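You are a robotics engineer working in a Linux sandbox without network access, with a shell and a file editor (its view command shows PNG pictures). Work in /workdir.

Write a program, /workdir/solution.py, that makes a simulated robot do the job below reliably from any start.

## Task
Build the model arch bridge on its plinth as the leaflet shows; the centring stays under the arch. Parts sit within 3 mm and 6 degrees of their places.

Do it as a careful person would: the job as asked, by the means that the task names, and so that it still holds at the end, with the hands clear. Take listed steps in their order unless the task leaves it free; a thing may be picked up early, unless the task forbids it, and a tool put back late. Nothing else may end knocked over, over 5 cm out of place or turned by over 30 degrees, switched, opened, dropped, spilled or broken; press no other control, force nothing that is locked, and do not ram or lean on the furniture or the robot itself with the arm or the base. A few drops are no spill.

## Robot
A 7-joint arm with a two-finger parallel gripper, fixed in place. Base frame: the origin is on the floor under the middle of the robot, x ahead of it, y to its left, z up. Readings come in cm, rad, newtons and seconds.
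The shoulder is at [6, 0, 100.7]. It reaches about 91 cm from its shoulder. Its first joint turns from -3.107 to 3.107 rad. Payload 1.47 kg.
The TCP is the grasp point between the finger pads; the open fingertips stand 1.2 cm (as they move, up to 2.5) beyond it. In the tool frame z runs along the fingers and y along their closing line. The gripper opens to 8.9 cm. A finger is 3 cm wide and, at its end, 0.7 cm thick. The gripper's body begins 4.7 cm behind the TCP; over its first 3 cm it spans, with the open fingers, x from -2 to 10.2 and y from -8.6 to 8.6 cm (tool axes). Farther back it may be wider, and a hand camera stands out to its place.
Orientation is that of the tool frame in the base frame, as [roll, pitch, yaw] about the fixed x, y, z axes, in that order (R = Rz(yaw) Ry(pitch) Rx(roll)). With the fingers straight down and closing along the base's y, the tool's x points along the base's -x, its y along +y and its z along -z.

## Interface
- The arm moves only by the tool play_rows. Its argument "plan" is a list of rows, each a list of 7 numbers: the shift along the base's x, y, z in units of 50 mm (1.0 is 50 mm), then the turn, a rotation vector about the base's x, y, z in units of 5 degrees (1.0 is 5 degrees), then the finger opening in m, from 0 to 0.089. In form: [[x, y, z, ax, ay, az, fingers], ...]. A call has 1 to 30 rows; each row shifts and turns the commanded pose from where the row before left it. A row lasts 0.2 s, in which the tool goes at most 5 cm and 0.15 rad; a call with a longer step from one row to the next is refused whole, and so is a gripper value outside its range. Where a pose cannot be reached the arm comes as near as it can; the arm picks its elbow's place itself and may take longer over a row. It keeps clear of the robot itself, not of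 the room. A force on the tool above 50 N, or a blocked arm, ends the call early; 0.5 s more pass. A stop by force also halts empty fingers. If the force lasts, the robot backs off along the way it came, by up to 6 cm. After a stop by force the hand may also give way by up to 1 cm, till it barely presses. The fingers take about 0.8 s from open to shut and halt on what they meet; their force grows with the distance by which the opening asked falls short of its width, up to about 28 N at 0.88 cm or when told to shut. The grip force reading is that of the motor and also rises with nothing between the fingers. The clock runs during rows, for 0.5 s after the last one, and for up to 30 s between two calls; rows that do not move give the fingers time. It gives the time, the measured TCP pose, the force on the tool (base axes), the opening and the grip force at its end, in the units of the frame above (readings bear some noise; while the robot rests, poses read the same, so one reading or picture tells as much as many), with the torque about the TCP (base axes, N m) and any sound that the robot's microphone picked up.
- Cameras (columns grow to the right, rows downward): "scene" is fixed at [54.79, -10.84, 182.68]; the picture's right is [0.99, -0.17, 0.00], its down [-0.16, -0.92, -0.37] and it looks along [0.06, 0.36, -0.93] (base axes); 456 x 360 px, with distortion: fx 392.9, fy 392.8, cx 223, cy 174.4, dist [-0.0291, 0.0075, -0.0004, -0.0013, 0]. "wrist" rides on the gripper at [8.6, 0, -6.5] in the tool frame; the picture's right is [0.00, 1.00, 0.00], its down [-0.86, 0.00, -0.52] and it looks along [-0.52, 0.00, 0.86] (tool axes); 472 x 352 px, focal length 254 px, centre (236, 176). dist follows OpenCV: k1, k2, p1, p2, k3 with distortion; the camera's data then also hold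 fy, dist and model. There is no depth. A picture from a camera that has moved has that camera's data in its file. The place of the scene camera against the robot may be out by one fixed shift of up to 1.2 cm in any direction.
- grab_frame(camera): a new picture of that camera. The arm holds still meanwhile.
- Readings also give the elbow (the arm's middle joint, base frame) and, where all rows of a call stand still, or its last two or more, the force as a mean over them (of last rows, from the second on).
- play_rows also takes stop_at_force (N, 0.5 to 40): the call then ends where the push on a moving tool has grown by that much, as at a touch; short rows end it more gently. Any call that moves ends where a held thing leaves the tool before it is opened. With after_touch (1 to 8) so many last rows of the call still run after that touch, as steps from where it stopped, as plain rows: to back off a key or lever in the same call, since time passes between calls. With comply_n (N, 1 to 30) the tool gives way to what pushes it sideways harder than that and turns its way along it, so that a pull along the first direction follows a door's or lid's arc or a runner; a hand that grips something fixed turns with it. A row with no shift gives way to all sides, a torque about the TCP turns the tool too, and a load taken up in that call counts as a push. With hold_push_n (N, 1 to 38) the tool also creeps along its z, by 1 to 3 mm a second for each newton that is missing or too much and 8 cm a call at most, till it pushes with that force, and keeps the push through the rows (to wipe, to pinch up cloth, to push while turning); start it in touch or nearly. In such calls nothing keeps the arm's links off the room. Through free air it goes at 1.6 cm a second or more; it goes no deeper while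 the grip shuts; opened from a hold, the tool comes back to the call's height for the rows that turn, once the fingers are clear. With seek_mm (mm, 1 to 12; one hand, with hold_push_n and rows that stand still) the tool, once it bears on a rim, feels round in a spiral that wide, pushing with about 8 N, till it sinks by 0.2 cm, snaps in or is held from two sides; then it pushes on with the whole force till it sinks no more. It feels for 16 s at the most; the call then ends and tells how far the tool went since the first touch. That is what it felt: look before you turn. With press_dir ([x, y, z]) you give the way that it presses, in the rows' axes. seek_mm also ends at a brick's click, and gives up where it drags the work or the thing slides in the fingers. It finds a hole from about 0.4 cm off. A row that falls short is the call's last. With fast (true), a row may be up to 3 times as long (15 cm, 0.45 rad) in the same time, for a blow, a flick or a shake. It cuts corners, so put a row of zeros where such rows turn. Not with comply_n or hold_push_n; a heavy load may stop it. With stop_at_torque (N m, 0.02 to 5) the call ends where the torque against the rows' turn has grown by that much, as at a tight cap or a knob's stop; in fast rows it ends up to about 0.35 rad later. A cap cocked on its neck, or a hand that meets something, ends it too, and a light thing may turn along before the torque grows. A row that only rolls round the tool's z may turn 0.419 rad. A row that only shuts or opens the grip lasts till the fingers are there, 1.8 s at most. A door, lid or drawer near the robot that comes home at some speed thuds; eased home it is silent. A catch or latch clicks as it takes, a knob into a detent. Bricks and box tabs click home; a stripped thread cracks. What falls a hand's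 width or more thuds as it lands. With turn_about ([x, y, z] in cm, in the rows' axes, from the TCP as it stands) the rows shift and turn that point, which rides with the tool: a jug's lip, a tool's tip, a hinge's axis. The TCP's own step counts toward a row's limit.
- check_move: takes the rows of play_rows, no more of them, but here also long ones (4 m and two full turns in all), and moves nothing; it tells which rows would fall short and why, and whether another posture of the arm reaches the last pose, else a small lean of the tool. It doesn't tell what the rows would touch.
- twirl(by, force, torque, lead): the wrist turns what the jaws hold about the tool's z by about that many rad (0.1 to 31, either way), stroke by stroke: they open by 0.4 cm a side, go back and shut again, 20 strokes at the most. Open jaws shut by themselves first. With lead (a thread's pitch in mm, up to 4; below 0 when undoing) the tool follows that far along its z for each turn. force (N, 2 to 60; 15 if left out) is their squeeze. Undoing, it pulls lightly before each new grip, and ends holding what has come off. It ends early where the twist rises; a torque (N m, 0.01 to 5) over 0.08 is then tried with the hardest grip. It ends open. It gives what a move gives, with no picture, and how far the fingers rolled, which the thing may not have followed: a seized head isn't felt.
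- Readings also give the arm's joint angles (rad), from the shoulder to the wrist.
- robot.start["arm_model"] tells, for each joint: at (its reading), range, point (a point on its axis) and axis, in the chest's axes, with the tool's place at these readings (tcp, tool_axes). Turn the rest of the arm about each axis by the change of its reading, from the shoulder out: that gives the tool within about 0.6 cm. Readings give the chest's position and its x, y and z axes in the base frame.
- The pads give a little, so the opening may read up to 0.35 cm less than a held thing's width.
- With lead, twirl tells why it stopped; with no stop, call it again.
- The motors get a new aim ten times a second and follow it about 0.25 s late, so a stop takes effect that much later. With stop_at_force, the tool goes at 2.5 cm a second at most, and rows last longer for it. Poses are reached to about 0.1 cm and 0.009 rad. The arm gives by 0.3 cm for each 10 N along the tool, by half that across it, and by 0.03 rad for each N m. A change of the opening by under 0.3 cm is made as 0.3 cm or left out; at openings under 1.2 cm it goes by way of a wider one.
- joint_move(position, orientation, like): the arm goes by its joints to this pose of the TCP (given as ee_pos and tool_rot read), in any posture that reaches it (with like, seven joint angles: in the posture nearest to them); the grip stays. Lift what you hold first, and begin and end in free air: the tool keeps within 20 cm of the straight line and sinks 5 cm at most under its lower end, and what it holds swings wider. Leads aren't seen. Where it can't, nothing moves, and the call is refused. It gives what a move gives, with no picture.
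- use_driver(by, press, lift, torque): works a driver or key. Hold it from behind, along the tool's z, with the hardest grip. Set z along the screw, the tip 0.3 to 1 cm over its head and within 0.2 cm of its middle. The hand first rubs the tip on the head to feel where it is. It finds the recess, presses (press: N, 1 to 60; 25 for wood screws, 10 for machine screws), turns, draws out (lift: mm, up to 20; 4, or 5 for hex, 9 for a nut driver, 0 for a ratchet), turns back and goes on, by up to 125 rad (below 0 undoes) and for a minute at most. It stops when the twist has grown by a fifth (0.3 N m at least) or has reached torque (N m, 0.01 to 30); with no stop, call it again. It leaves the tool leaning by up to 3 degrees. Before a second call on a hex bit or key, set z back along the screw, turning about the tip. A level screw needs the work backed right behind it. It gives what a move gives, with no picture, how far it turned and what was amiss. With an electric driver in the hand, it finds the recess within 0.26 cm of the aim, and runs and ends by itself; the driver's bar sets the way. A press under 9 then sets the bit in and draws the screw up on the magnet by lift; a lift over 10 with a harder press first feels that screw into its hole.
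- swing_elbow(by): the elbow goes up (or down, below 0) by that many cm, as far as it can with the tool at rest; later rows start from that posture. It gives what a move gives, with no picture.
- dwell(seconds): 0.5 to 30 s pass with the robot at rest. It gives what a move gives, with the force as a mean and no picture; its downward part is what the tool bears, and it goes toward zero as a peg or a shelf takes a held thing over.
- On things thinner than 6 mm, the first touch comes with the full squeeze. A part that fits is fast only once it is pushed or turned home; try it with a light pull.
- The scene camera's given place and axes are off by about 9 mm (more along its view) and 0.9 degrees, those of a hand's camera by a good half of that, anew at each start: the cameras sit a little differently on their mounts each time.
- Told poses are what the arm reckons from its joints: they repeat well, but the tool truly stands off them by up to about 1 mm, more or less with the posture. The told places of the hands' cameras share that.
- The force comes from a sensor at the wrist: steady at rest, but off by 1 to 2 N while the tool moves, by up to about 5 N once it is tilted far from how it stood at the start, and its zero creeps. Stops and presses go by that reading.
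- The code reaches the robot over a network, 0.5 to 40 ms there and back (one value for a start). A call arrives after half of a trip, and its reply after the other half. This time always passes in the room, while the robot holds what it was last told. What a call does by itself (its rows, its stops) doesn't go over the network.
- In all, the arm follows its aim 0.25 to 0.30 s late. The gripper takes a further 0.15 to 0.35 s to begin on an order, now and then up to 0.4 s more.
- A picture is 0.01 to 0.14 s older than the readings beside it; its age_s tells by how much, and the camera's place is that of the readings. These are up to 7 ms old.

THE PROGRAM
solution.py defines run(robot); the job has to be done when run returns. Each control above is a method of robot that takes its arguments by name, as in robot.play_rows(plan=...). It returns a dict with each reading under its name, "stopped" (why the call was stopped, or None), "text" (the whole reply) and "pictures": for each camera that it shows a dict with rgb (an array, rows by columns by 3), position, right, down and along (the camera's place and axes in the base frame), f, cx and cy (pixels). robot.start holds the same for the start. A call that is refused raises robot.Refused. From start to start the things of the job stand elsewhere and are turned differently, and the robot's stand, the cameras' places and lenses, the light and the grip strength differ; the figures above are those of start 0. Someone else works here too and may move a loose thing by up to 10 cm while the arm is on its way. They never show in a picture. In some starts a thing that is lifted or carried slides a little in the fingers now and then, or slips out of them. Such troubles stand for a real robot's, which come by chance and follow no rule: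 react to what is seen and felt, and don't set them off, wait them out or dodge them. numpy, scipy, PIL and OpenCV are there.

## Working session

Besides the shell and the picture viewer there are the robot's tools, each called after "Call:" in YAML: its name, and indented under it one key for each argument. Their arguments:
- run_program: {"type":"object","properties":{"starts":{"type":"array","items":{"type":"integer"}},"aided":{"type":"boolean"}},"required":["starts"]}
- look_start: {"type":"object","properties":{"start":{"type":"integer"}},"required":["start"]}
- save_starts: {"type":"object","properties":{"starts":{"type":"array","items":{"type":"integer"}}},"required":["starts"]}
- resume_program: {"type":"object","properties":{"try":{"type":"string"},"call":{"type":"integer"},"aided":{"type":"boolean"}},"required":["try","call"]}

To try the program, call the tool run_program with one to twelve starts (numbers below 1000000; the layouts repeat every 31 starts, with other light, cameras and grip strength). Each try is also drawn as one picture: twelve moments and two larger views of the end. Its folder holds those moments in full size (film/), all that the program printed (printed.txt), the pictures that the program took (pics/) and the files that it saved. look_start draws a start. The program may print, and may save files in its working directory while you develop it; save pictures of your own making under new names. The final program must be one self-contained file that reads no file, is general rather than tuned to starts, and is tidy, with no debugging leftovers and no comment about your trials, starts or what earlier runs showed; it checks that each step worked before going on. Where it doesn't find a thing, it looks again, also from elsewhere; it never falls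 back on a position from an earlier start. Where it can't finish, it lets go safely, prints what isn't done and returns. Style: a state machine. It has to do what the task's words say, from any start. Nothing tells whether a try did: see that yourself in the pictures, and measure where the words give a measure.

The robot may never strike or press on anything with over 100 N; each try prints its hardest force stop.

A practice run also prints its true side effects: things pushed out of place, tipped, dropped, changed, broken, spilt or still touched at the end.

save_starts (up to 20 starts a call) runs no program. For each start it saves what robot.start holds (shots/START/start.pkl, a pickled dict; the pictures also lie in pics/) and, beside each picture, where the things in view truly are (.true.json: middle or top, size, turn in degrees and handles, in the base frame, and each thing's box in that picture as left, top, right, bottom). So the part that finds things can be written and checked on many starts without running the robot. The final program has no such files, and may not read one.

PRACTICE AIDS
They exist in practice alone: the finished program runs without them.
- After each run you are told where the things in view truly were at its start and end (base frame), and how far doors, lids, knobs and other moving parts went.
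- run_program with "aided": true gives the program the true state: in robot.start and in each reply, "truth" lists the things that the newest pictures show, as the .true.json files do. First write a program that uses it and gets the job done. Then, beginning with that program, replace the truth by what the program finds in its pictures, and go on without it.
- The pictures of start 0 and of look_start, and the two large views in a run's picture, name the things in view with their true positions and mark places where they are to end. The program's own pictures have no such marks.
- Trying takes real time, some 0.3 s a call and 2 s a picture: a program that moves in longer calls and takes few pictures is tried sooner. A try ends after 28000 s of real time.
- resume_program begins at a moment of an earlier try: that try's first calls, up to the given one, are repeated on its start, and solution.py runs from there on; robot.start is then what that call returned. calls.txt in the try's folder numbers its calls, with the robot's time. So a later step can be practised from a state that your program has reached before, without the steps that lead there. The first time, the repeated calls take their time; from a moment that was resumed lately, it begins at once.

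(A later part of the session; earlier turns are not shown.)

```bash
cd /workdir; cat src/a_head.py src/b_kin.py src/c_shape.py src/d_kit.py
```

```text
"""Builds the model arch bridge on its plinth.

Lengths are in cm and angles in rad; a pose is a 4 x 4 matrix.  The "site" frame lies on the board under
the middle of the plinth, with x along the bridge, y towards the leaflet and z up.
"""
import cv2
import numpy as np
from scipy.spatial import ConvexHull
from scipy.spatial.transform import Rotation

DEG = np.pi / 180
X, Y, Z = np.eye(3)


# ---------------------------------------------------------------- poses

def turn(vector):
    """Rotation matrix of a rotation vector (or of a stack of them)."""
    return Rotation.from_rotvec(vector).as_matrix()


def turn_vector(matrix):
    return Rotation.from_matrix(matrix).as_rotvec()


def pose(place=(0, 0, 0), rotation=np.eye(3)):
    out = np.eye(4)
    out[:3, :3], out[:3, 3] = rotation, place
    return out


def inverse(p):
    return pose(-p[:3, :3].T @ p[:3, 3], p[:3, :3].T)


def apply(p, points):
    return np.asarray(points) @ p[:3, :3].T + p[:3, 3]


def shifted(p, shift):
    return pose(p[:3, 3] + shift, p[:3, :3])


def nudged(p, step):
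    """The pose shifted by step[:3] and turned about its own origin by step[3:]."""
    return pose(p[:3, 3] + step[:3], turn(step[3:]) @ p[:3, :3])


def difference(a, b):
    """The step that nudges pose a to pose b."""
    return np.r_[b[:3, 3] - a[:3, 3], turn_vector(b[:3, :3] @ a[:3, :3].T)]


def norm(v):
    return np.sqrt(np.sum(np.square(v), axis=-1))


def unit(v):
    return v / np.maximum(norm(v), 1e-12)[..., None]


def wrapped(angle):
    return (angle + np.pi) % (2 * np.pi) - np.pi


def hand_turn(yaw, tilt=0.0):
    """Tool axes with the camera on the side `yaw`; a positive tilt swings the fingers towards that side."""
    return turn(Z * yaw) @ turn(-Y * tilt) @ np.diag([1.0, -1.0, -1.0])


# ---------------------------------------------------------------- the arm's kinematics

def about_y(angle):
    c, s, out = np.cos(angle), np.sin(angle), np.zeros(np.shape(angle) + (3, 3))
    out[..., 0, 0], out[..., 0, 2], out[..., 1, 1], out[..., 2, 0], out[..., 2, 2] = c, s, 1, -s, c
    return out


def about_z(angle):
    c, s, out = np.cos(angle), np.sin(angle), np.zeros(np.shape(angle) + (3, 3))
    out[..., 0, 0], out[..., 0, 1], out[..., 1, 0], out[..., 1, 1], out[..., 2, 2] = c, -s, s, c, 1
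    return out


class Kinematics:
    """Closed-form kinematics of the arm, whose joints turn about z, y, z, y, z, y, z when it stands upright."""

    def __init__(self, start):
        model = start["arm_model"]
        points = np.vstack([model["point"], model["tcp"]])
        axes = unit(np.array(model["axis"], float))
        for i, angle in enumerate(model["at"]):
            back = turn(-axes[i] * angle)
            points[i + 1:] = (points[i + 1:] - points[i]) @ back.T + points[i]
            axes[i + 1:] = axes[i + 1:] @ back.T
        points[:, 1] = 0
        self.shoulder = np.array(start["chest position"]) + points[1]
        self.upper, self.fore, self.hand = points[3] - points[1], points[5] - points[3], points[7] - points[5]
        self.low, self.high = np.array(model["range"]).T

    def forward(self, q):
        """Tool poses, elbows and wrists for a stack of joint angles."""
        q = np.atleast_2d(q).T
        upper = about_z(q[0]) @ about_y(q[1]) @ about_z(q[2])
        fore = upper @ about_y(q[3])
        hand = fore @ about_z(q[4]) @ about_y(q[5])
        elbow = self.shoulder + upper @ self.upper
        wrist = elbow + fore @ self.fore
        tool = np.tile(np.eye(4), (q.shape[1], 1, 1))
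        tool[:, :3, :3], tool[:, :3, 3] = hand @ about_z(q[6] + np.pi), wrist + hand @ self.hand
        return tool, elbow, wrist

    def postures(self, tools, steps=96):
        """All postures for a stack of tool poses: the index of the pose, the joint angles and their strain."""
        last = np.linspace(self.low[6] + 0.06, self.high[6] - 0.06, steps)
        hand = tools[:, None, :3, :3] @ about_z(-last - np.pi)
        reach = tools[:, None, :3, 3] - hand @ self.hand - self.shoulder
        a, b = norm(self.upper), norm(self.fore)
        which, k = np.nonzero((norm(reach) < a + b - 0.03) & (norm(reach) > 22))
        hand, reach, last = hand[which, k], reach[which, k], last[k]
        straight = np.arctan2(self.upper[0], self.upper[2]) - np.arctan2(self.fore[0], self.fore[2])
        bend = straight + np.arccos((norm(reach) ** 2 - a * a - b * b) / (2 * a * b))
        line = unit(self.upper + about_y(bend) @ self.fore)
        across = np.cross(Y, line)
        roll_axis = about_y(bend)[:, :, 2]
        u = unit(reach)
        e1 = unit(np.cross(np.cross(Z, u), u))
        e2 = np.cross(u, e1)
        pitch_axis = hand[:, :, 1]
        c1, c2 = np.sum(e1 * pitch_axis, 1), np.sum(e2 * pitch_axis, 1)
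        ratio = -np.sum(roll_axis * line, 1) * np.sum(u * pitch_axis, 1) / (
            np.sum(roll_axis * across, 1) * np.hypot(c1, c2) + 1e-12)
        ok = np.tile(np.flatnonzero(np.abs(ratio) < 1), 2)
        swivel = wrapped(np.arctan2(c2, c1)[ok] + np.repeat([1, -1], len(ok) // 2) * np.arccos(ratio[ok]))
        ok, swivel = ok[np.abs(swivel) < 1.75], swivel[np.abs(swivel) < 1.75]
        down = np.cos(swivel)[:, None] * e1[ok] + np.sin(swivel)[:, None] * e2[ok]
        own = np.stack([across[ok], np.broadcast_to(Y, (len(ok), 3)), line[ok]], 1)
        upper = np.stack([down, np.cross(u[ok], down), u[ok]], 2) @ own
        wrist = (upper @ about_y(bend[ok])).transpose(0, 2, 1) @ hand[ok]
        q = np.stack([np.arctan2(upper[:, 1, 2], upper[:, 0, 2]), np.arccos(np.clip(upper[:, 2, 2], -1, 1)),
                      np.arctan2(upper[:, 2, 1], -upper[:, 2, 0]), bend[ok],
                      np.arctan2(-wrist[:, 0, 1], wrist[:, 1, 1]), np.arctan2(-wrist[:, 2, 0], wrist[:, 2, 2]),
                      last[ok]], 1)
        mirrored = q * [1, -1, 1, 1, 1, 1, 1] + [np.pi, 0, np.pi, 0, 0, 0, 0]
        mirrored[:, [0, 2]] = wrapped(mirrored[:, [0, 2]])
        q, which, swivel = np.vstack([q, mirrored]), np.tile(which[ok], 2), np.tile(swivel, 2)
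        room = np.minimum(q - self.low, self.high - q)
        strain = (0.6 * swivel ** 2 + 0.12 * q[:, 4] ** 2 + 0.1 * q[:, 2] ** 2
                  + 6 * np.sum(np.maximum(0.5 - room, 0) ** 2, 1) + 6 * np.maximum(straight + 0.6 - q[:, 3], 0) ** 2)
        ok = room.min(1) > 0.05
        return which[ok], q[ok], strain[ok]

    def best(self, tools, near=None, pull=0.08):
        """For each tool pose the least strained posture (close to `near`, if given); strain is inf if none."""
        tools = np.reshape(tools, (-1, 4, 4))
        angles, strains = np.zeros((len(tools), 7)), np.full(len(tools), np.inf)
        for first in range(0, len(tools), 500):
            which, q, strain = self.postures(tools[first:first + 500], 96 if len(tools) > 20 else 600)
            rank = strain if near is None else strain + pull * np.sum((q - near) ** 2, 1)
            order = np.argsort(-rank)
            angles[first + which[order]], strains[first + which[order]] = q[order], strain[order]
        return angles, strains


# ---------------------------------------------------------------- shapes

class Solid:
    """A convex body: its corners, and its faces as outward normals with offsets."""

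    def __init__(self, corners):
        self.corners = np.array(corners, float)
        faces = np.unique(ConvexHull(self.corners).equations.round(6), axis=0)
        self.normals, self.offsets = faces[:, :3], faces[:, 3]
        self.middle = self.corners.mean(0)
        self.radius = norm(self.corners - self.middle).max()

    def distance(self, points):
        """How far the points lie outside (never overrated); below zero inside."""
        return np.max(points @ self.normals.T + self.offsets, axis=-1)

    def hides(self, eye, points, margin=0.0):
        """Whether the body, grown by the margin, lies between the eye and each point."""
        outside = self.normals @ eye + self.offsets - margin
        rate = (points - eye) @ self.normals.T
        rate = np.where(np.abs(rate) < 1e-9, 1e-9, rate)
        cut = -outside / rate
        return np.max(np.where(rate < 0, cut, 0), axis=-1) < np.min(np.where(rate > 0, cut, 1), axis=-1)


def box(xs, ys, zs):
    return Solid([(x, y, z) for x in xs for y in ys for z in zs])


def slab(outline, half):
    """The convex outline in the x-z plane, drawn out to y = +-half."""
    return Solid([(x, y, z) for x, z in outline for y in (-half, half)])


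def slab_edges(outline, half):
    """Edges (start, end, face normal, face normal, face width, face width) of an anticlockwise outline drawn out."""
    points = np.array([(x, 0.0, z) for x, z in outline])
    sides = np.roll(points, -1, 0) - points
    normals, lengths = unit(np.cross(Y, sides)), norm(sides)
    edges = []
    for i, point in enumerate(points):
        for side in (-Y, Y):
            edges.append((point + half * side, point + sides[i] + half * side, normals[i], side, 2 * half, 3.0))
        edges.append((point - half * Y, point + half * Y, normals[i - 1], normals[i], lengths[i - 1], lengths[i]))
    return edges


def box_edges(xs, ys, zs):
    middle = Y * np.mean(ys)
    outline = [(xs[0], zs[0]), (xs[1], zs[0]), (xs[1], zs[1]), (xs[0], zs[1])]
    edges = slab_edges(outline, (ys[1] - ys[0]) / 2)
    sizes = np.array([xs[1] - xs[0], ys[1] - ys[0], zs[1] - zs[0]])
    return [(a + middle, b + middle, m, n, np.abs(n) @ sizes, np.abs(m) @ sizes) for a, b, m, n, _, _ in edges]


def drawn_edges(points, normal=Z, width=9.0):
    """The closed border of a patch that lies flat on a face."""
    points = np.array(points, float)
    return [(a, b, normal, normal, width, width) for a, b in zip(points, np.roll(points, -1, 0))]


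def ring(x, z, radius, count=10):
    return [(x + radius * np.cos(a), radius * np.sin(a), z) for a in np.arange(count) * 2 * np.pi / count]


class Shape:
    """What a thing looks like (its edges) and the room that it takes (convex solids)."""

    def __init__(self, name, solids, edges):
        self.name, self.solids = name, solids
        self.starts, self.ends, self.normal_a, self.normal_b, self.width_a, self.width_b = (
            np.array(column, float) for column in zip(*edges))
        self.corners = np.vstack([s.corners for s in solids])
        self.middle = (self.corners.min(0) + self.corners.max(0)) / 2
        self.radius = norm(self.corners - self.middle).max()
        self._samples = {}

    def samples(self, spacing):
        """Points along the edges, their directions, and the edge that each lies on."""
        spacing = 0.1 * 1.3 ** round(np.log(spacing / 0.1) / np.log(1.3))
        if spacing not in self._samples:
            counts = np.maximum(np.round(norm(self.ends - self.starts) / spacing).astype(int) - 1, 1)
            edge = np.repeat(np.arange(len(counts)), counts)
            part = np.concatenate([np.arange(1, n + 1) / (n + 1) for n in counts])[:, None]
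            along = (self.ends - self.starts)[edge]
            self._samples[spacing] = self.starts[edge] + part * along, unit(along), edge
        return self._samples[spacing]


class Thing:
    """A shape at a pose in the base frame."""

    def __init__(self, shape, at):
        self.shape, self.at = shape, at

    @property
    def middle(self):
        return apply(self.at, self.shape.middle)

    def hides(self, eye, points, margin=0.0):
        back = inverse(self.at)
        eye, points = apply(back, eye), apply(back, points)
        hidden = np.zeros(points.shape[:-1], bool)
        ray = unit(points - eye)
        near = norm(np.cross(self.shape.middle - eye, ray)) < self.shape.radius + 2 * max(margin, 0)
        if near.any():
            hidden[near] = np.any([solid.hides(eye, points[near], margin) for solid in self.shape.solids], axis=0)
        return hidden

    def distance(self, points):
        local = apply(inverse(self.at), points)
        return np.min([solid.distance(local) for solid in self.shape.solids], axis=0)


# ---------------------------------------------------------------- the kit

HALF = 2.2                    # half the width of every part
WEDGE = 24 * DEG              # the angle that one stone spans
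INNER, OUTER, KEY_OUTER = 7.5, 10.3, 10.8
FLOOR = 1.2                   # the floor of the plinth's pocket, over the board
RAIL = 1.7                    # the top of the rails round that pocket
ARCH_CENTRE = -1.0            # over the pocket's floor
PIER_TOP, PEG_TOP, PEG_X = 9.8, 10.6, 11.5
PIER_X = 10.0                 # from the middle of the bridge to a pier's origin
DESK = -1.5                   # the desk's top, over the board
BOARD_X, BOARD_Y = (-34.0, 34.0), (-17.5, 11.5)
WATER_X, WATER_Y = 6.04, (2.41, 4.71)


def on_arch(radius, angle):
    return radius * np.sin(angle), ARCH_CENTRE + radius * np.cos(angle)


def stone_shape(name, outer):
    """The origin is the middle of the narrow face, on which the stone stands."""
    low, high = INNER * np.sin(WEDGE / 2), outer * np.sin(WEDGE / 2)
    height = (outer - INNER) * np.cos(WEDGE / 2)
    outline = [(-low, 0), (low, 0), (high, height), (-high, height)]
    return Shape(name, [slab(outline, HALF)], slab_edges(outline, HALF))


def pier_shape():
    """The origin is the middle of the foot; the seat for the arch faces -x."""
    nose, seat = (np.subtract(on_arch(r, 2.5 * WEDGE), (PIER_X, 0)) for r in (INNER, OUTER))
    inside, outside = seat[0] + 0.5, -nose[0]
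    outline = [(nose[0], 0), (outside, 0), (outside, PIER_TOP), (inside, PIER_TOP), (inside, seat[1]), seat, nose]
    peg = PEG_X - PIER_X
    solids = [box((inside, outside), (-HALF, HALF), (0, PIER_TOP)),
              slab([outline[0], (inside + 1, 0), (inside + 1, seat[1]), seat, nose], HALF),
              box((peg - 0.3, peg + 0.3), (-0.3, 0.3), (PIER_TOP - 1, PEG_TOP))]
    return Shape("pier", solids, distinct(slab_edges(outline, HALF)))


def centring_shape():
    right = [(6.45, 0), (6.45, 2.78), on_arch(INNER, 1.5 * WEDGE), on_arch(INNER, 0.5 * WEDGE)]
    outline = right + [(-x, z) for x, z in right[::-1]]
    return Shape("centring", [slab(outline, HALF)], distinct(slab_edges(outline, HALF)))


def roadway_shape():
    ends, deck = (-13.5, 13.5), 0.7
    boxes = [(ends, (-HALF, HALF), (0, deck)), (ends, (-HALF, -1.7), (deck, 1.9)), (ends, (1.7, HALF), (deck, 1.9))]
    edges = [edge for sizes in boxes for edge in box_edges(*sizes)]
    for x in (-PEG_X, PEG_X):
        edges += drawn_edges(ring(x, deck, 0.35, 8))
    return Shape("roadway", [box(*sizes) for sizes in boxes], edges)


def plinth_shape():
    def frame(x, ys, z):
        return [(-x, ys[0], z), (x, ys[0], z), (x, ys[1], z), (-x, ys[1], z)]

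    edges = [e for e in box_edges((-15.46, 15.46), (-4.97, 4.97), (0, FLOOR)) if e[0][2] + e[1][2] == 0]
    edges += drawn_edges(frame(15.28, (-4.74, 4.74), RAIL))
    solids = [box((-15.4, 15.4), (-4.9, 4.9), (0, FLOOR))]
    for side in (-1, 1):
        edges += drawn_edges(frame(WATER_X, np.multiply(WATER_Y, side), RAIL))
        solids += [box((-15.2, 15.2), (2.28 * side, 4.7 * side), (0, RAIL)),
                   box((13.58 * side, 15.2 * side), (-4.7, 4.7), (0, RAIL))]
    return Shape("plinth", solids, edges)


def distinct(edges):
    """Without the shallow creases, which hardly show."""
    return [edge for edge in edges if np.dot(edge[2], edge[3]) < 0.8]


def plain(name, *solids):
    """A shape that is kept clear of, but not looked for."""
    return Shape(name, list(solids), drawn_edges(solids[0].corners[:2]))


STONE, KEYSTONE = stone_shape("arch stone", OUTER), stone_shape("keystone", KEY_OUTER)
PIER, CENTRING, ROADWAY, PLINTH = pier_shape(), centring_shape(), roadway_shape(), plinth_shape()
KIT = {PIER: 2, CENTRING: 1, STONE: 4, KEYSTONE: 1, ROADWAY: 1}
BOARD = plain("board", box(BOARD_X, BOARD_Y, (-9, 0)))
DESK_TOP = plain("desk", box((-150, 150), (-22, 90), (-9, DESK)))
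DESK_THINGS = plain("things on the desk", box((-150, -49), (-22, 90), (DESK, 5)), box((51, 150), (-22, 90), (DESK, 3)),
                    box((-150, 150), (30, 90), (DESK, 8)), box((-150, 150), (38, 90), (DESK, 22)))
LEAFLET = plain("leaflet", Solid([(x, y, z) for x in (-21, 21) for y, z in ((12.0, DESK), (32, DESK), (20.6, 25.2),
                                                                           (22, 25.2))]))
```

```bash
cd /workdir; cat src/e_see.py src/f_find.py
```

```text
# ---------------------------------------------------------------- measuring in the hand camera's pictures

CAMERA = pose((8.63, 0, -6.49), np.array([[0, 1, 0], [-0.8556, 0, -0.5177], [-0.5177, 0, 0.8556]]).T)


def fingertip(opening):
    """How far the fingertips stand beyond the TCP; they swing on links."""
    return np.sqrt(5.5 ** 2 - (opening / 2 - 0.9) ** 2) - 3.0


def finger_solids(opening):
    tip, solids = fingertip(opening), []
    for side in (-1, 1):
        for x, (near, far), (back, front) in ((1.5, (0, 0.7), (4.5, 0)), (1.0, (0.5, 1.1), (4.5, 0.5)),
                                              (1.7, (0.3, 2.2), (6.5, 3.9)), (1.1, (0.5, 4.4), (9.5, 5.6))):
            solids.append(box((-x, x), (side * (opening / 2 + near), side * (opening / 2 + far)),
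                              (tip - back, tip - front)))
    return solids


class Mount:
    """How the hand camera truly sits, as a correction to its told pose, and how well that is known."""

    def __init__(self):
        self.correction = np.eye(4)
        self.certainty = np.diag(1 / np.repeat([0.5, 0.015], 3) ** 2)


class View:
    """One picture of the hand camera."""

    def __init__(self, picture, opening, mount):
        axes = np.array([picture["right"], picture["down"], picture["along"]], float).T
        self.told, self.mount = pose(picture["position"], turn(turn_vector(axes))), mount
        self.tool = self.told @ inverse(CAMERA)
        self.slack = np.zeros(6)
        self.focal, self.centre = picture["f"], np.array([picture["cx"] - 0.5, picture["cy"] - 0.5])
        self.colour = cv2.GaussianBlur(np.asarray(picture["rgb"], np.float32), (0, 0), 0.7)
        self.size = np.array(self.colour.shape[1::-1])
        self.slope_x, self.slope_y = cv2.Scharr(self.colour, -1, 1, 0) / 32, cv2.Scharr(self.colour, -1, 0, 1) / 32
        self.fingers = Thing(plain("fingers", *finger_solids(opening)), self.tool)

    @property
    def camera(self):
        return nudged(self.told @ self.mount.correction, self.slack)

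    def project(self, points):
        """Pixels and depths."""
        local = apply(inverse(self.camera), points)
        return local[..., :2] / np.maximum(local[..., 2:], 0.5) * self.focal + self.centre, local[..., 2]

    def shows(self, points, others=()):
        """Whether the points lie in the picture, hidden neither by the fingers nor by the other things."""
        pixels, depths = self.project(points)
        eye = self.camera[:3, 3]
        shown = (depths > 3) & np.all((pixels > 4) & (pixels < self.size - 5), axis=-1)
        for other, margin in [(self.fingers, 0.15)] + [(other, 0.05) for other in others]:
            shown[shown] = ~other.hides(eye, points[shown], margin)
        return shown

    @staticmethod
    def read(image, pixels):
        flat = pixels.reshape(len(pixels), -1, 2).astype(np.float32)
        values = cv2.remap(image, flat, None, cv2.INTER_CUBIC, borderMode=cv2.BORDER_REPLICATE)
        return values.reshape(pixels.shape[:-1] + image.shape[2:])


class Marks:
    """Points on the edges of a thing that one view should show, each matched with the nearest edge that it does."""

    def __init__(self, thing, view, others, reach):
        shape, eye = thing.shape, view.camera[:3, 3]
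        scale = view.focal / norm(thing.middle - eye)
        local, along, edge = shape.samples(5 / scale)
        points = apply(thing.at, local)
        towards = unit(apply(inverse(thing.at), eye) - local)
        wide_a = np.sum(shape.normal_a[edge] * towards, 1) * shape.width_a[edge] * scale
        wide_b = np.sum(shape.normal_b[edge] * towards, 1) * shape.width_b[edge] * scale
        sliver = ((wide_a > 0) & (wide_a < 2.5)) | ((wide_b > 0) & (wide_b < 2.5))
        pixels = view.project(points)[0]
        tangents = view.project(points + 0.01 * along @ thing.at[:3, :3].T)[0] - pixels
        keep = (np.maximum(wide_a, wide_b) > 0) & ~(sliver & (np.minimum(wide_a, wide_b) > 0))
        keep &= (norm(tangents) > 0.003 * scale) & ~thing.hides(eye, points, -0.03)
        keep[keep] = view.shows(points[keep], [other for other in others if other is not thing])
        self.thing, self.view, self.local, self.pixels = thing, view, local[keep], pixels[keep]
        self.outline = (np.minimum(wide_a, wide_b) <= 0)[keep]
        tangents = unit(tangents[keep])
        self.normals = tangents[:, ::-1] * [1, -1]
        self.offsets, self.contrast = self.search(tangents, reach) if keep.any() else (np.zeros(0), np.zeros(0))
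        self.weights = np.clip((self.contrast - 1.5) / 8, 0, 1) * np.where(sliver[keep], 0.3, 1)

    def search(self, tangents, reach):
        """How far along its normal each point finds an edge of the right direction, and that edge's contrast."""
        step = 0.5 if reach < 5 else 1.0
        offsets = np.arange(-reach - step, reach + 1.5 * step, step)
        grid = (self.pixels[:, None, None] + offsets[:, None, None] * self.normals[:, None, None]
                + np.array([-2.0, 0, 2.0])[:, None] * tangents[:, None, None])
        gx, gy = View.read(self.view.slope_x, grid).mean(2), View.read(self.view.slope_y, grid).mean(2)
        across = norm(gx * self.normals[:, None, :1] + gy * self.normals[:, None, 1:])
        along = norm(gx * tangents[:, None, :1] + gy * tangents[:, None, 1:])
        before, peak, after = across[:, :-2], across[:, 1:-1], across[:, 2:]
        contrast = np.maximum(peak - 1.5 * along[:, 1:-1], 0) * (peak >= before) * (peak > after)
        rows = np.arange(len(peak))
        best = np.argmax(np.minimum(contrast, 25) * np.exp(-0.7 * (offsets[1:-1] / reach) ** 2), 1)
        before, peak, after = before[rows, best], peak[rows, best], after[rows, best]
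        fine = np.clip(0.5 * (before - after) / np.minimum(before - 2 * peak + after, -1e-6), -0.5, 0.5)
        return offsets[1:-1][best] + step * fine, contrast[rows, best]

    def linearised(self):
        """The misses in pixels, and how they grow as the thing or the camera is nudged."""
        camera, points = self.view.camera, apply(self.thing.at, self.local)
        pixels, depths = self.view.project(points)
        slant = np.sum(self.normals * (pixels - self.view.centre), 1)
        rate = np.c_[self.normals * self.view.focal, -slant] / depths[:, None] @ camera[:3, :3].T
        misses = np.sum((pixels - self.pixels) * self.normals, 1) - self.offsets
        return (misses, np.c_[rate, np.cross(points - self.thing.at[:3, 3], rate)],
                -np.c_[rate, np.cross(points - camera[:3, 3], rate)])


EDGE_NOISE = 0.7              # pixels, allowing for neighbouring marks that err alike
ARM_NOISE = np.repeat([0.04, 0.0015], 3)


def fit(things, views, others=(), reaches=(5, 3, 2, 1.5), spread=(2.0, 0.5), slack=None, calibrate=False):
    """Moves the things till their edges lie on those in the views.

    `spread` is how far (cm, rad) each is expected to be from where it starts.  With `slack` the single views
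    may be out by that much, and with `calibrate` the camera's mount is fitted too.
    """
    mount, count = views[0].mount, 6 * len(things)
    first = [thing.at for thing in things]
    first_mount = mount.correction
    spread = np.repeat(spread, 3) if len(spread) == 2 else np.asarray(spread)
    prior = np.diag(np.r_[np.tile(spread ** -2.0, len(things)), np.full(6, 1e12),
                          np.tile((1e-6 * ARM_NOISE if slack is None else slack) ** -2.0, len(views))])
    if calibrate:
        prior[count:count + 6, count:count + 6] = mount.certainty
    for reach in reaches:
        marks = [(i, k, Marks(thing, view, list(things) + list(others), reach))
                 for i, thing in enumerate(things) for k, view in enumerate(views)]
        for softness in (reach, reach / 2, max(reach / 4, 0.4)):
            drift = np.concatenate([difference(a, thing.at) for a, thing in zip(first, things)]
                                   + [difference(np.eye(4), inverse(first_mount) @ mount.correction)]
                                   + [view.slack for view in views])
            matrix, pull = prior.copy(), -prior @ drift
            for i, k, m in marks:
                misses, by_thing, by_camera = m.linearised()
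                by_mount = (by_camera.reshape(-1, 2, 3) @ m.view.camera[:3, :3]).reshape(-1, 6)
                rates = np.c_[by_thing, by_mount, by_camera]
                weights = m.weights / (1 + (misses / softness) ** 2) / EDGE_NOISE ** 2
                at = np.r_[6 * i:6 * i + 6, count:count + 6, count + 6 + 6 * k:count + 12 + 6 * k]
                matrix[np.ix_(at, at)] += rates.T @ (rates * weights[:, None])
                pull[at] -= rates.T @ (weights * misses)
            steps = np.linalg.solve(matrix, pull).reshape(-1, 6)
            for thing, step in zip(things, steps):
                thing.at = nudged(thing.at, step)
            if calibrate:
                mount.correction = mount.correction @ nudged(np.eye(4), steps[len(things)])
            for view, step in zip(views, steps[len(things) + 1:]):
                view.slack = view.slack + step
    return np.sqrt(np.diag(np.linalg.inv(matrix))).reshape(-1, 6)


def agreement(thing, views, others=()):
    """The share of the thing's expected edge that the views show, and how many marks that share rests on."""
    found = total = count = 0.0
    for view in views:
        marks = Marks(thing, view, others, 2.0)
        share = np.where(marks.outline, 1.0, 0.5)
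        found += np.sum(share * np.clip((marks.contrast - 1) / 2.5, 0, 1) * np.exp(-(marks.offsets / 1.2) ** 2))
        total, count = total + share.sum(), count + len(share)
    return found / max(total, 1.0), count


# ---------------------------------------------------------------- finding the board

def board_template():
    """Points in the site frame, with the weight that green and that blue has at each."""
    rows = []
    for x in np.arange(-37.5, 38, 3):
        for y in np.arange(-20.5, 15, 2.9):
            on_board = BOARD_X[0] < x < BOARD_X[1] and BOARD_Y[0] < y < BOARD_Y[1]
            if abs(x) < 15 and abs(y) < 4.5:
                rows.append((x, y, RAIL, -1.5, 0))
            elif not (abs(x) < 17 and -16 < y < 6):
                rows.append((x, y, 0, 1 if on_board else -1, 0))
    for x in np.arange(-8.25, 9, 1.5):
        for y in (-5.8, -4.2, -3.0, -1.5, 1.5, 3.0, 4.2, 5.8):
            water = abs(x) < WATER_X and WATER_Y[0] < abs(y) < WATER_Y[1]
            rows.append((x, y, RAIL, 0, 3 if water else -1.5))
    return np.array(rows)


def guess_site(pictures, shoulder):
    """Where the green board with the blue river on its plinth fits the pictures best, and how well (0 to 1)."""
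    template, random = board_template(), np.random.default_rng(0)
    cameras, seeds = [], []
    for picture in pictures:
        lens = np.array([[picture["f"], 0, picture["cx"]], [0, picture["f"], picture["cy"]], [0, 0, 1]])
        image = cv2.undistort(np.asarray(picture["rgb"]), lens, np.array(picture.get("dist", np.zeros(5)), float))
        red, green, blue = np.log(cv2.GaussianBlur(image.astype(np.float32), (0, 0), 1) + 12).transpose(2, 0, 1)
        is_blue = np.clip((blue - red - 0.15) / 0.1, 0, 1) * np.clip((blue - green + 0.1) / 0.1, 0, 1)
        is_green = np.clip((green - red - 0.03) / 0.1, 0, 1) * np.clip((green - blue) / 0.05, 0, 1) * (1 - is_blue)
        maps = cv2.GaussianBlur(np.dstack([is_green, is_blue]), (0, 0), 1.5)
        maps[[0, -1]] = maps[:, [0, -1]] = 0
        matrix = lens @ np.array([picture["right"], picture["down"], picture["along"]])
        cameras.append((maps, matrix, np.asarray(picture["position"])))
        chance = (is_green + 10 * is_blue + 1e-6).ravel().astype(float)
        rows, columns = np.divmod(random.choice(len(chance), 6000, p=chance / chance.sum()), image.shape[1])
        rays = np.c_[columns, rows, np.ones(len(rows))] @ np.linalg.inv(matrix).T
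        drop = shoulder[2] + random.uniform(-40, 0, len(rays)) - picture["position"][2]
        places = picture["position"] + rays * (drop / np.minimum(rays[:, 2], -1e-3))[:, None]
        away = np.arctan2(places[:, 1] - shoulder[1], places[:, 0] - shoulder[0])
        seeds.append(np.c_[places, away - np.pi / 2 + random.uniform(-1.2, 1.2, len(rays))])
    guesses = np.vstack(seeds)
    guesses = guesses[norm(guesses[:, :3] - shoulder) < 110]
    if not len(guesses):
        return np.eye(4), 0.0
    for spread in 4 * 0.75 ** np.arange(14):
        points = template[:, :3] @ about_z(guesses[:, 3]).transpose(0, 2, 1) + guesses[:, None, :3]
        scores = np.zeros(len(guesses))
        for maps, matrix, eye in cameras:
            pixels = (points - eye) @ matrix.T
            at = np.clip(pixels[..., :2] / np.maximum(pixels[..., 2:], 1), 0, np.array(maps.shape[1::-1]) - 1)
            scores += np.sum(maps[at[..., 1].astype(int), at[..., 0].astype(int)] * template[:, 3:], axis=(1, 2))
        best = guesses[np.argsort(-scores)[:60]]
        parents = np.repeat(best, 30, 0)
        noise = random.normal(size=(len(parents), 5)) * spread
        guesses = np.vstack([best, parents + noise[:, :4] * [0.6, 0.6, 0.3, 0.025]
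                             + noise[:, 4:] * np.c_[unit(parents[:, :3] - cameras[-1][2]), np.zeros(len(parents))]])
    full = np.maximum(template[:, 3:], 0).sum() * len(cameras)
    return pose(best[0, :3], about_z(best[0, 3])), scores.max() / full
```

```bash
cd /workdir; cat src/g_room.py src/h_arm.py; cat lib.py show2.py t_board.py mont.py
```

```text
# ---------------------------------------------------------------- keeping clear

OPEN = 8.9
BODY = [Solid([(x * a, y * b, z) for a, b, z in ((2.3, 5.0, -4.6), (3.7, 4.9, -15)) for x in (-1, 1) for y in (-1, 1)]),
        Solid([(x, y, z) for x, z in ((9.5, -6.3), (7.2, -7.5), (8.4, -9.8), (10.8, -8.6)) for y in (-1.3, 1.3)]),
        Solid([(x, y, z) for x, z in ((7.6, -8.3), (3.2, -11.0), (3.6, -12.3), (8.3, -9.4)) for y in (-0.6, 0.6)]),
        box((-5.7, -3.0), (-2, 2), (-11.7, -8.0)),
        box((-3.7, 3.7), (-5.0, 5.0), (-18, -15))]


def hand_solids(opening, held=None):
    """The hand's solids in the tool frame, each with the gap to keep; `held` is a Thing posed in that frame."""
    fingers = finger_solids(opening)
    solids = [(s, 0.0 if i % 4 < 2 else 0.2) for i, s in enumerate(fingers)] + [(s, 0.3) for s in BODY]
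    if held is not None:
        solids += [(Solid(apply(held.at, s.corners)), 0.0) for s in held.shape.solids]
    return solids


def clearance(tools, solids, obstacles, enough=3.0):
    """For each tool pose, the least room between the tool's solids and the obstacles, up to `enough`."""
    tools = np.reshape(tools, (-1, 4, 4))
    room = np.full(len(tools), enough)
    middles, radii = np.array([s.middle for s, _ in solids]), np.array([s.radius + gap for s, gap in solids])
    for thing in obstacles:
        local = inverse(thing.at) @ tools
        axes, places = local[:, :3, :3], local[:, :3, 3]
        centres = middles @ axes.transpose(0, 2, 1) + places[:, None]
        for fixed in thing.shape.solids:
            near = fixed.distance(centres) - radii < room[:, None]
            for k in np.flatnonzero(near.any(0)):
                (solid, gap), rows = solids[k], np.flatnonzero(near[:, k] & (room > -0.5))
                ours = solid.corners @ axes[rows].transpose(0, 2, 1) + places[rows, None]
                theirs = (fixed.corners - places[rows, None]) @ axes[rows]
                apart = np.maximum(((ours @ fixed.normals.T).min(1) + fixed.offsets).max(1),
                                   ((theirs @ solid.normals.T).min(1) + solid.offsets).max(1))
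                room[rows] = np.minimum(room[rows], apart - gap)
    return room


def arm_clearance(kinematics, postures, obstacles):
    """For each posture, the least room between the obstacles and the links from the elbow to the flange."""
    tools, elbows, wrists = kinematics.forward(postures)
    axis = [tools[:, :3, 3] - back * tools[:, :3, 2] for back in (20, 25)]
    centres = np.stack([elbows + part * (wrists - elbows) for part in (0, 0.3, 0.55, 0.8, 1)] + axis, 1)
    radii = np.array([7.5, 7.5, 7.5, 7.5, 7.0, 4.6, 5.0])
    return np.min([(thing.distance(centres) - radii).min(1) for thing in obstacles], axis=0, initial=99.0)


# ---------------------------------------------------------------- moving the arm

class Trouble(Exception):
    """A step has not worked."""


class Arm:
    """The robot's controls, with the commanded pose kept in `aim`."""

    def __init__(self, robot):
        self.robot, self.kinematics, self.mount = robot, Kinematics(robot.start), Mount()
        self.reading, self.opening = robot.start, OPEN
        self.aim = self.measured
        self.held = None

    @property
    def measured(self):
        return pose(self.reading["ee_pos"], Rotation.from_euler("xyz", self.reading["tool_rot"]).as_matrix())

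    @property
    def joints(self):
        return np.array(self.reading["joint angles"], float)

    @property
    def width(self):
        return self.reading["grip_width"]

    @property
    def force(self):
        return np.array(self.reading["ft_force"], float)

    def note(self, reply, aim):
        """Takes in a reply; true if the move has come to its aim."""
        self.reading = reply
        miss = difference(self.measured, aim)
        arrived = not reply["stopped"] and norm(miss[:3]) < 0.35 and norm(miss[3:]) < 0.03
        self.aim = aim if arrived else self.measured
        return arrived

    def slide(self, goal, speed=8.0, touch=None):
        """Goes straight to the pose at that many cm a second, or till the push has grown by `touch` N."""
        step = difference(self.aim, goal)
        count = int(min(max(norm(step[:3]) / (0.2 * speed), norm(step[3:]) / 0.1), 29)) + 1
        row = [float(v) for v in np.r_[step[:3] / 5, step[3:] / (5 * DEG)] / count] + [self.opening / 100]
        guard = {} if touch is None else {"stop_at_force": touch}
        return self.note(self.robot.play_rows(plan=[row] * count, **guard), goal)

    def set_fingers(self, *openings):
        """Goes through the openings, the last of which is kept."""
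        self.opening = float(min(openings[-1], OPEN))
        plan = [[0.0] * 6 + [float(min(opening, OPEN)) / 100] for opening in openings]
        self.note(self.robot.play_rows(plan=plan + plan[-1:]), self.aim)

    def rest(self):
        self.note(self.robot.dwell(seconds=0.5), self.aim)

    def picture(self):
        self.rest()
        return View(self.robot.grab_frame(camera="wrist")["pictures"]["wrist"], self.width, self.mount)

    def path_room(self, first, last, obstacles, wanted):
        """How much more room than wanted the path by the joints has; less is asked for near its ends."""
        part = np.linspace(0, 1, int(np.abs(last - first).max() / 0.025) + 4)
        postures = first + part[:, None] * (last - first)
        tools = self.kinematics.forward(postures)[0]
        places = tools[:, :3, 3]
        line = unit(places[-1] - places[0])
        nearest = places[0] + np.clip((places - places[0]) @ line, 0, norm(places[-1] - places[0]))[:, None] * line
        if norm(places - nearest).max() > 16 or places[:, 2].min() < places[[0, -1], 2].min() - 3.5:
            return -9.0
        room = np.minimum(clearance(tools, hand_solids(self.width, self.held), obstacles),
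                          arm_clearance(self.kinematics, postures, obstacles))
        gone = np.r_[0, np.cumsum(norm(np.diff(places, axis=0)) + 10 * norm(np.diff(tools[:, :3, 0], axis=0)))]
        asked = np.minimum(room[0] - 0.1 + 0.1 * gone, room[-1] - 0.1 + 0.1 * (gone[-1] - gone))
        return np.min(room - np.minimum(asked, wanted))

    def routes(self, goal, posture):
        """Ways to the goal as lists of (pose, posture), the low and short ones first."""
        here, joints = self.aim, self.joints
        yield [(goal, posture)]
        low = min(here[2, 3], goal[2, 3])
        for inwards in (0.0, 0.15, 0.3):
            for height in low + np.array([3, 6, 9, 12, 16, 20, 26, 32]):
                ends = []
                for end, near in ((here, joints), (goal, posture)):
                    rise = max(height - end[2, 3], 0)
                    shift = Z * rise + inwards * (self.kinematics.shoulder - end[:3, 3]) * [1, 1, 0]
                    angles, strain = self.kinematics.best(shifted(end, shift), near, 2.0)
                    ends.append([(shifted(end, shift), angles[0])] if norm(shift) > 1 and strain[0] < np.inf else [])
                for vias in (ends[0], ends[1], ends[0] + ends[1] if all(ends) else []):
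                    if vias:
                        yield vias + [(goal, posture)]

    def travel(self, goal, obstacles, posture=None):
        """Goes by the joints to the pose, round the obstacles."""
        if posture is None:
            postures, strain = self.kinematics.best(goal, self.joints)
            if strain[0] == np.inf:
                raise Trouble("a pose is out of reach")
            posture = postures[0]
        for route in self.routes(goal, posture):
            stops = [self.joints] + [angles for _, angles in route]
            if all(self.path_room(a, b, obstacles, 1.5) >= 0 for a, b in zip(stops, stops[1:])):
                break
        else:
            raise Trouble("no free way for the arm")
        for stop, angles in route:
            try:
                reply = self.robot.joint_move(
                    position=[float(v) for v in stop[:3, 3]], like=[float(v) for v in angles],
                    orientation=[float(v) for v in Rotation.from_matrix(stop[:3, :3]).as_euler("xyz")])
            except self.robot.Refused as refusal:
                raise Trouble(f"the arm refused a move ({refusal})")
            if not self.note(reply, stop) and reply["stopped"]:
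                raise Trouble(f"the arm was stopped ({reply['stopped']})")

    def look(self, target, distance, yaw, tilt, obstacles):
        """A picture of the target from the free viewpoint that comes nearest to the wish."""
        wishes = np.array([(a, b, c, d) for a in np.arange(-180, 180, 20) * DEG for b in np.arange(-45, 46, 15) * DEG
                           for c in (-0.35, 0, 0.35) for d in (1, 1.2, 1.5) if -35 * DEG < tilt + b < 65 * DEG])
        axes = about_z(yaw + wishes[:, 0]) @ about_y(-tilt - wishes[:, 1]) @ hand_turn(0)
        rays = np.einsum("nij,nj->ni", axes @ CAMERA[:3, :3], unit(np.outer(wishes[:, 2], X) - 0.1 * Y + Z))
        eyes = target - distance * wishes[:, 3:] * rays
        tools = np.tile(np.eye(4), (len(wishes), 1, 1))
        tools[:, :3, :3], tools[:, :3, 3] = axes, eyes - axes @ CAMERA[:3, 3]
        postures, strain = self.kinematics.best(tools, self.joints)
        wish = hand_turn(yaw, tilt) @ CAMERA[:3, :3] @ unit(Z - 0.1 * Y)
        cost = (3 * norm(rays - wish) + 0.4 * np.abs(wishes[:, 0]) + np.abs(wishes[:, 2]) + 2 * wishes[:, 3]
                + 0.5 * strain + 0.05 * np.abs(postures - self.joints).max(1))
        cost[clearance(tools, hand_solids(self.width, self.held), obstacles) < 2.5] = np.inf
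        cost[arm_clearance(self.kinematics, postures, obstacles) < 2.5] = np.inf
        for thing in obstacles:
            if thing.distance(target) > 1:
                cost += 2 * thing.hides(target, eyes)
        for k in np.argsort(cost)[:6]:
            if cost[k] < np.inf:
                try:
                    self.travel(tools[k], obstacles)
                    return self.picture()
                except Trouble:
                    continue
        raise Trouble("no viewpoint can be reached")

import glob,pickle,time,sys,json
for _f in sorted(glob.glob('/workdir/src/[a-y]_*.py')): exec(compile(open(_f).read(),_f,'exec'))
np.set_printoptions(precision=2,suppress=True,linewidth=170)
def P(x,y,z,yaw): return pose((x,y,z),turn(Z*yaw*DEG))
def desc(p): return f"{p[:3,3].round(2)} {Rotation.from_matrix(p[:3,:3]).as_euler('xyz',degrees=True).round(1)}"
def draw(view,things,k=2,others=()):
    im=cv2.resize(view.colour.clip(0,255).astype('uint8')[:,:,::-1],None,fx=k,fy=k,interpolation=cv2.INTER_CUBIC)
    for t in things:
        m=Marks(t,view,list(things)+list(others),2.0)
        for p,o,c in zip(m.pixels,m.offsets,m.contrast):
            cv2.circle(im,tuple(((p+.5)*k-.5).round().astype(int)),1,(255,0,0) if c>2.5 and abs(o)<1 else (0,0,255),-1)
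    return np.ascontiguousarray(im[::-1,::-1])
import json,sys,pickle,numpy as np
def truth(s):
    seen={}
    for c in ('scene','wrist'):
        for t in json.load(open(f'shots/{s}/pics/000_{c}.true.json'))['things']:
            seen[(t['name'],tuple(t.get('centre',[])))]=t
    return list(seen.values())
if __name__=='__main__':
  for s in range(int(sys.argv[1]),int(sys.argv[2])):
    T=truth(s)
    rw=[t for t in T if t['name']=='roadway']
    pl=[t for t in T if t['name']=='bridge plinth']
    if pl: a=np.radians(pl[0]['yaw']); o=np.array(pl[0]['centre'][:2])
    else:
        a=np.radians(rw[0]['yaw']-1); o=np.array(rw[0]['centre'][:2])+13*np.array([-np.sin(a),np.cos(a)])
    R=np.array([[np.cos(a),np.sin(a)],[-np.sin(a),np.cos(a)]])
    out=[]
    for t in T:
        if t['name'] in('bridge pier','arch centring','arch stone','keystone','roadway','bridge leaflet'):
            p=R@(np.array(t['centre'][:2])-o)
            out.append(f"{t['name'].split()[-1][:3]}({p[0]:.0f},{p[1]:.0f},{(t['yaw']-np.degrees(a)+180)%360-180:.0f}"+(f" T{t['tilt']}" if t['tilt'] else '')+")")
    print(s,o.round(1),round(np.degrees(a)),' '.join(out))
from lib import *
from show2 import truth
def true_site(s):
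    T=truth(s%31 if s>39 else s);rw=[t for t in T if t['name']=='roadway'][0]
    a=np.radians(rw['yaw']-1); o=np.array(rw['centre'][:2])+13*np.array([-np.sin(a),np.cos(a)])
    return P(o[0],o[1],81.5,rw['yaw']-1)
if __name__=='__main__':
  for s in range(40):
    r=pickle.load(open(f'shots/{s}/start.pkl','rb'));t=time.time()
    g,sc=guess_site([r['pictures']['scene']],np.array([6,0,100.7]))
    print(s,(difference(true_site(s),g)*[1,1,1,0,0,57])[[0,1,2,5]].round(1),round(sc,2),round(time.time()-t,1),end=' | ' if s%2==0 else '\n')
import sys,cv2,numpy as np
# mont.py out scale cols flip files...
out,sc,cols,flip=sys.argv[1],float(sys.argv[2]),int(sys.argv[3]),int(sys.argv[4])
ims=[cv2.imread(f) for f in sys.argv[5:]]
ims=[cv2.resize(i[::-1,::-1] if flip else i,None,fx=sc,fy=sc,interpolation=cv2.INTER_CUBIC if sc>1 else cv2.INTER_AREA) for i in ims]
h=max(i.shape[0] for i in ims);w=max(i.shape[1] for i in ims)
ims=[cv2.copyMakeBorder(i,0,h-i.shape[0],0,w-i.shape[1],cv2.BORDER_CONSTANT) for i in ims]
while len(ims)%cols: ims.append(np.zeros_like(ims[0]))
cv2.imwrite(out,np.vstack([np.hstack(ims[i:i+cols]) for i in range(0,len(ims),cols)]))
```

```bash
cd /workdir; python show2.py 0 31; cat exp1.py | head -60; ls v
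```

```text
0 [64.7 28.6] -45 pie(-28,6,-180) pie(37,7,-166 T18) cen(-27,-4,170) sto(-28,-16,83) sto(-21,-12,-3) sto(20,-16,114) sto(23,-7,171) key(31,-3,178) roa(-0,-13,1)
1 [61.  -0.5] -90 pie(-20,7,0) pie(26,7,20) cen(-26,-3,-11) sto(-28,-15,73) sto(-18,-11,78) sto(33,-5,90) sto(35,1,-92 T30) key(21,-4,16) roa(-0,-13,1)
2 [61.2 25.1] -45 pie(-28,11,-125) pie(28,9,-124) cen(-26,-2,-6) sto(-29,-13,-6) sto(-21,-12,24) sto(20,-13,3) sto(37,0,100 T90) key(27,-11,-116) roa(-0,-13,1)
3 [54.1 25.1] -45 pie(-26,9,-178) pie(30,15,-115 T14) cen(-25,-3,3) sto(-29,-13,-6) sto(-18,-12,-17) sto(20,-1,-107) sto(30,-6,-144) key(33,2,175) roa(-0,-13,1)
4 [54.1 32.2] -45 pie(-23,6,164) pie(31,6,-53) cen(-27,-4,17) sto(-29,-13,-6) sto(-20,-13,-3) sto(21,-13,3) sto(28,-14,146) key(20,-4,88) roa(-0,-13,1)
5 [57.6 21.6] -45 pie(-29,5,-65) pie(29,12,-26) cen(-28,-4,-173) sto(-29,-11,-176) sto(-19,-14,-50) sto(22,-15,107) sto(38,-11,-10 T78) key(21,-4,30) roa(-0,-13,1) lea(0,22,0)
6 [57.6 21.6] -45 pie(-22,4,121) pie(29,20,168 T90) cen(-26,-4,169) sto(-28,-16,69) sto(-20,-15,-5) sto(18,-10,52) sto(35,-11,-50 T28) key(37,0,-14 T78) roa(0,-13,1)
7 [57.6 21.6] -45 pie(-29,5,44) pie(30,8,-38) cen(-24,-4,3) sto(-28,-11,-161) sto(-18,-15,136) sto(22,-5,-2) sto(29,-16,-72) key(32,-2,-166) roa(0,-13,1)
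8 [57.6 28.6] -45 pie(-31,7,10) pie(33,7,76) cen(-25,-3,3) sto(-29,-12,-6) sto(-18,-13,101) sto(30,-2,156) sto(34,-14,-10) key(20,-2,-23) roa(-0,-13,1)
9 [54.1 32.2] -45 pie(-21,7,-71) pie(23,6,-146) cen(-28,-5,-171) sto(-27,-16,104) sto(-20,-14,20) sto(21,-13,3) sto(38,-14,-56 T78) key(30,-3,-29) roa(0,-13,1)
10 [57.6 21.6] -45 pie(-33,12,-69) pie(33,8,88) cen(-24,-4,3) sto(-29,-10,-141) sto(-20,-13,-3) sto(20,-16,117) sto(28,-15,-28) key(31,-5,176) roa(-0,-13,1)
11 [57.6 21.6] -45 pie(-22,6,37) pie(25,5,169) cen(-24,-4,3) sto(-29,-13,-6) sto(-22,-14,-92) sto(32,-3,-166) sto(31,-10,-26) key(24,-11,-67) roa(0,-13,1)
12 [57.6 21.6] -45 pie(-27,10,77) pie(32,7,-143) cen(-24,-4,3) sto(-27,-11,163) sto(-20,-13,-3) sto(18,-13,158) sto(33,-7,-130) key(23,-5,-167) roa(-0,-13,1)
13 [57.6 28.6] -45 pie(-33,11,149) pie(32,8,127) cen(-29,-1,60) sto(-29,-12,-6) sto(-19,-15,-98) sto(31,-2,-176) sto(37,-13,168 T78) key(22,-14,-74) roa(0,-13,1)
14 [57.6 28.6] -45 pie(-23,7,-53) pie(24,7,-171) cen(-25,-3,3) sto(-29,-12,-6) sto(-18,-12,162) sto(19,-10,149) sto(19,-16,93) key(25,-1,90) roa(-0,-13,1) lea(-0,23,-1)
15 [47.  32.2] -45 pie(-27,8,178) pie(33,10,67) cen(-24,-4,3) sto(-26,-12,-92) sto(-18,-13,-127) sto(19,-15,22) sto(32,-4,-75) key(33,-12,19) roa(-0,-13,1)
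16 [54.1 39.3] -45 pie(-23,6,-113) pie(24,19,34 T90) cen(-24,-4,3) sto(-30,-10,-76) sto(-19,-10,-76) sto(24,3,-86) sto(23,-12,-171) key(30,-5,34) roa(0,-13,1)
17 [61.2 25.1] -45 pie(-28,5,-180) pie(32,6,150) cen(-20,3,-86) sto(-25,-16,129) sto(-18,-15,-138) sto(18,-13,-17) sto(25,-9,30) key(21,-1,-167) roa(-0,-13,1)
18 [57.6 35.7] -45 pie(-23,5,-105) pie(32,7,173) cen(-25,-3,3) sto(-29,-10,178) sto(-18,-16,72) sto(26,-3,-17) sto(26,-15,-16) key(33,-1,115) roa(-0,-13,1)
19 [57.6 28.6] -45 pie(-31,18,-25 T90) pie(23,5,96) cen(-20,1,-91) sto(-29,-12,-6) sto(-22,-11,-34) sto(18,-11,79) sto(29,-14,-169) key(28,-5,-16) roa(-0,-13,1)
20 [54.1 25.1] -45 pie(-28,10,-151) pie(27,10,-100) cen(-25,-3,3) sto(-29,-13,-6) sto(-22,-15,-159) sto(28,2,-60) sto(29,-16,-52) key(22,-6,23) roa(-0,-13,1)
21 [50.6 28.6] -45 pie(-28,6,-180) pie(33,6,-175) cen(-25,-3,3) sto(-29,-13,-6) sto(-22,-13,116) sto(20,-15,92) sto(31,-6,7) key(21,-6,132) roa(0,-13,1)
22 [57.6 35.7] -45 pie(-30,5,59) pie(24,6,137) cen(-25,-3,3) sto(-28,-16,93) sto(-19,-11,131) sto(31,-5,-130) sto(23,-12,1) key(30,-16,-97) roa(-0,-13,1)
23 [43.5 35.7] -45 pie(-24,4,70) pie(32,12,-83) cen(-25,-3,3) sto(-30,-11,119) sto(-19,-9,88) sto(22,-6,-140) sto(33,-2,-115) key(26,2,-142) roa(-0,-13,1) lea(0,22,0)
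24 [64.7 28.6] -45 pie(-25,6,-123) pie(25,5,-145) cen(-25,-3,3) sto(-27,-12,12) sto(-21,-12,-3) sto(24,-10,-72) sto(32,-15,149) key(38,-2,-10 T78) roa(-0,-13,1)
25 [57.6 14.5] -45 pie(-26,5,93) pie(27,15,-8) cen(-24,-4,3) sto(-25,-13,58) sto(-17,-14,179) sto(20,-3,1) sto(37,-2,-5 T78) key(31,-15,-87) roa(-0,-13,1)
26 [47.  32.2] -45 pie(-24,7,-85) pie(29,19,38 T90) cen(-24,-4,3) sto(-25,-13,105) sto(-18,-15,110) sto(20,-7,71) sto(32,-8,-57) key(27,2,-159) roa(-0,-13,1)
27 [47.  32.2] -45 pie(-30,9,-6) pie(31,6,-137) cen(-30,-2,1) sto(-29,-13,-6) sto(-19,-12,-28) sto(22,-10,-128) sto(33,-14,-168) key(35,-6,-91 T32) roa(-0,-13,1)
28 [61.2 25.1] -45 pie(-29,8,-67) pie(31,11,-52) cen(-25,-3,3) sto(-29,-13,-6) sto(-18,-13,70) sto(28,-13,-1) sto(22,-4,-99) key(31,-6,-61) roa(-0,-13,1)
29 [61.2 25.1] -45 pie(-19,9,179) pie(33,16,-154) cen(-25,-3,3) sto(-30,-13,159) sto(-27,3,-175) sto(33,-6,13) sto(35,-17,-84 T32) key(21,-8,-4) roa(-0,-13,1)
30 [50.6 28.6] -45 pie(-24,5,-180) pie(20,9,1) cen(-25,-3,3) sto(-29,-16,-80) sto(-19,-11,-108) sto(20,-13,3) sto(33,-11,127) key(28,-4,-75) roa(0,-13,1)
import pickle,time
CAM=pose((8.6,0,-6.5),np.array([[0,1,0],[-0.8556,0,-0.5178],[-0.5178,0,0.8556]]).T)
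def run(robot):
    np.set_printoptions(precision=3,suppress=True)
    kin=Kinematics(robot.start); st={'r':robot.start}; shots=[]
    def now():
        r=st['r']; return pose(r['ee_pos'],Rotation.from_euler('xyz',r['tool_rot']).as_matrix())
    def jm(T):
        q,s=kin.best(T,np.array(st['r']['joint angles']))
        if not np.isfinite(s[0]): print('no ik'); return False
        t0=st['r']['time_s'];t=time.time();q0=np.array(st['r']['joint angles'])
        try: st['r']=robot.joint_move(position=list(T[:3,3]),orientation=list(Rotation.from_matrix(T[:3,:3]).as_euler('xyz')),like=list(q[0]))
        except robot.Refused as e: print('refused',e); return False
        print('jm %.1f %.1f'%(st['r']['time_s']-t0,time.time()-t),'maxdq %.2f'%np.abs(q[0]-q0).max(),'qerr %.2f'%np.abs(np.array(st['r']['joint angles'])-q[0]).max(),difference(now(),T),st['r']['stopped'])
        return True
    def rows(T,g=0.089):
        d=difference(now(),T); n=int(max(norm(d[:3])/4,norm(d[3:])/0.12))+1
        st['r']=robot.play_rows(plan=[list(d[:3]/n/5)+list(d[3:]/n/5/DEG)+[g]]*n)
    def shot(tag):
        p=robot.grab_frame(camera='wrist')['pictures']['wrist']; shots.append(dict(tag=tag,pic=p,tool=now(),g=st['r']['grip_width']))
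    def view(tag,target,yaw,tilt,dist):
        R=hand_turn(yaw*DEG,tilt*DEG); C=R@CAM[:3,:3]
        T=pose(np.array(target)-dist*unit(C@[0,-0.1,1])-R@CAM[:3,3],R)
        up=max(0,102-T[2,3])
        if now()[2,3]<101: rows(shifted(now(),Z*(102-now()[2,3])))
        if T[2,3]<95.5 or not jm(shifted(T,Z*up)): print('skip',tag,yaw,tilt,T[2,3]);return
        rows(T)
        st['r']=robot.dwell(seconds=0.5); shot(tag)
    for yaw,tilt in((170,0),(135,-15),(90,0),(90,30),(-90,30),(-90,0),(-135,-10),(0,30)): view('plinth',(60,-0.5,83),yaw,tilt,27)
    for yaw,tilt in((170,-20),(90,0),(90,30),(-90,0),(0,30)): view('road',(48,-0.5,83),yaw,tilt,27)
    for yaw,tilt in((170,-25),(120,-10),(-120,-10),(-90,0)): view('pierA',(68.3,19.9,88),yaw,tilt,24)
    for yaw,tilt in((170,-25),(120,-10),(-120,-10),(90,0)): view('pierB',(68.4,-26.8,88),yaw,tilt,25)
    for yaw,tilt in((170,-15),(90,0),(-90,0),(0,0)): view('left',(53,24,84),yaw,tilt,25)
    for yaw,tilt in((170,-15),(90,0),(-90,0),(0,0)): view('right',(57,-28,84),yaw,tilt,25)
    view('fing',(50,-50,84),170,0,35)
    for g in (0.075,0.06,0.05,0.044,0.038,0.027,0.015,0.0):
        st['r']=robot.play_rows(plan=[[0]*6+[g]]*6); print(g,st['r']['grip_width'],st['r']['grip_force']); shot('g')
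    pickle.dump(shots,open('shots.pkl','wb'))
a.png
b.png
g0.png
g1.png
g10.png
g11.png
g12.png
g13.png
g14.png
g15.png
g16.png
g17.png
g18.png
g19.png
g2.png
g20.png
g21.png
g22.png
g23.png
g24.png
g25.png
g26.png
g3.png
g4.png
g5.png
g6.png
g7.png
g8.png
g9.png
```

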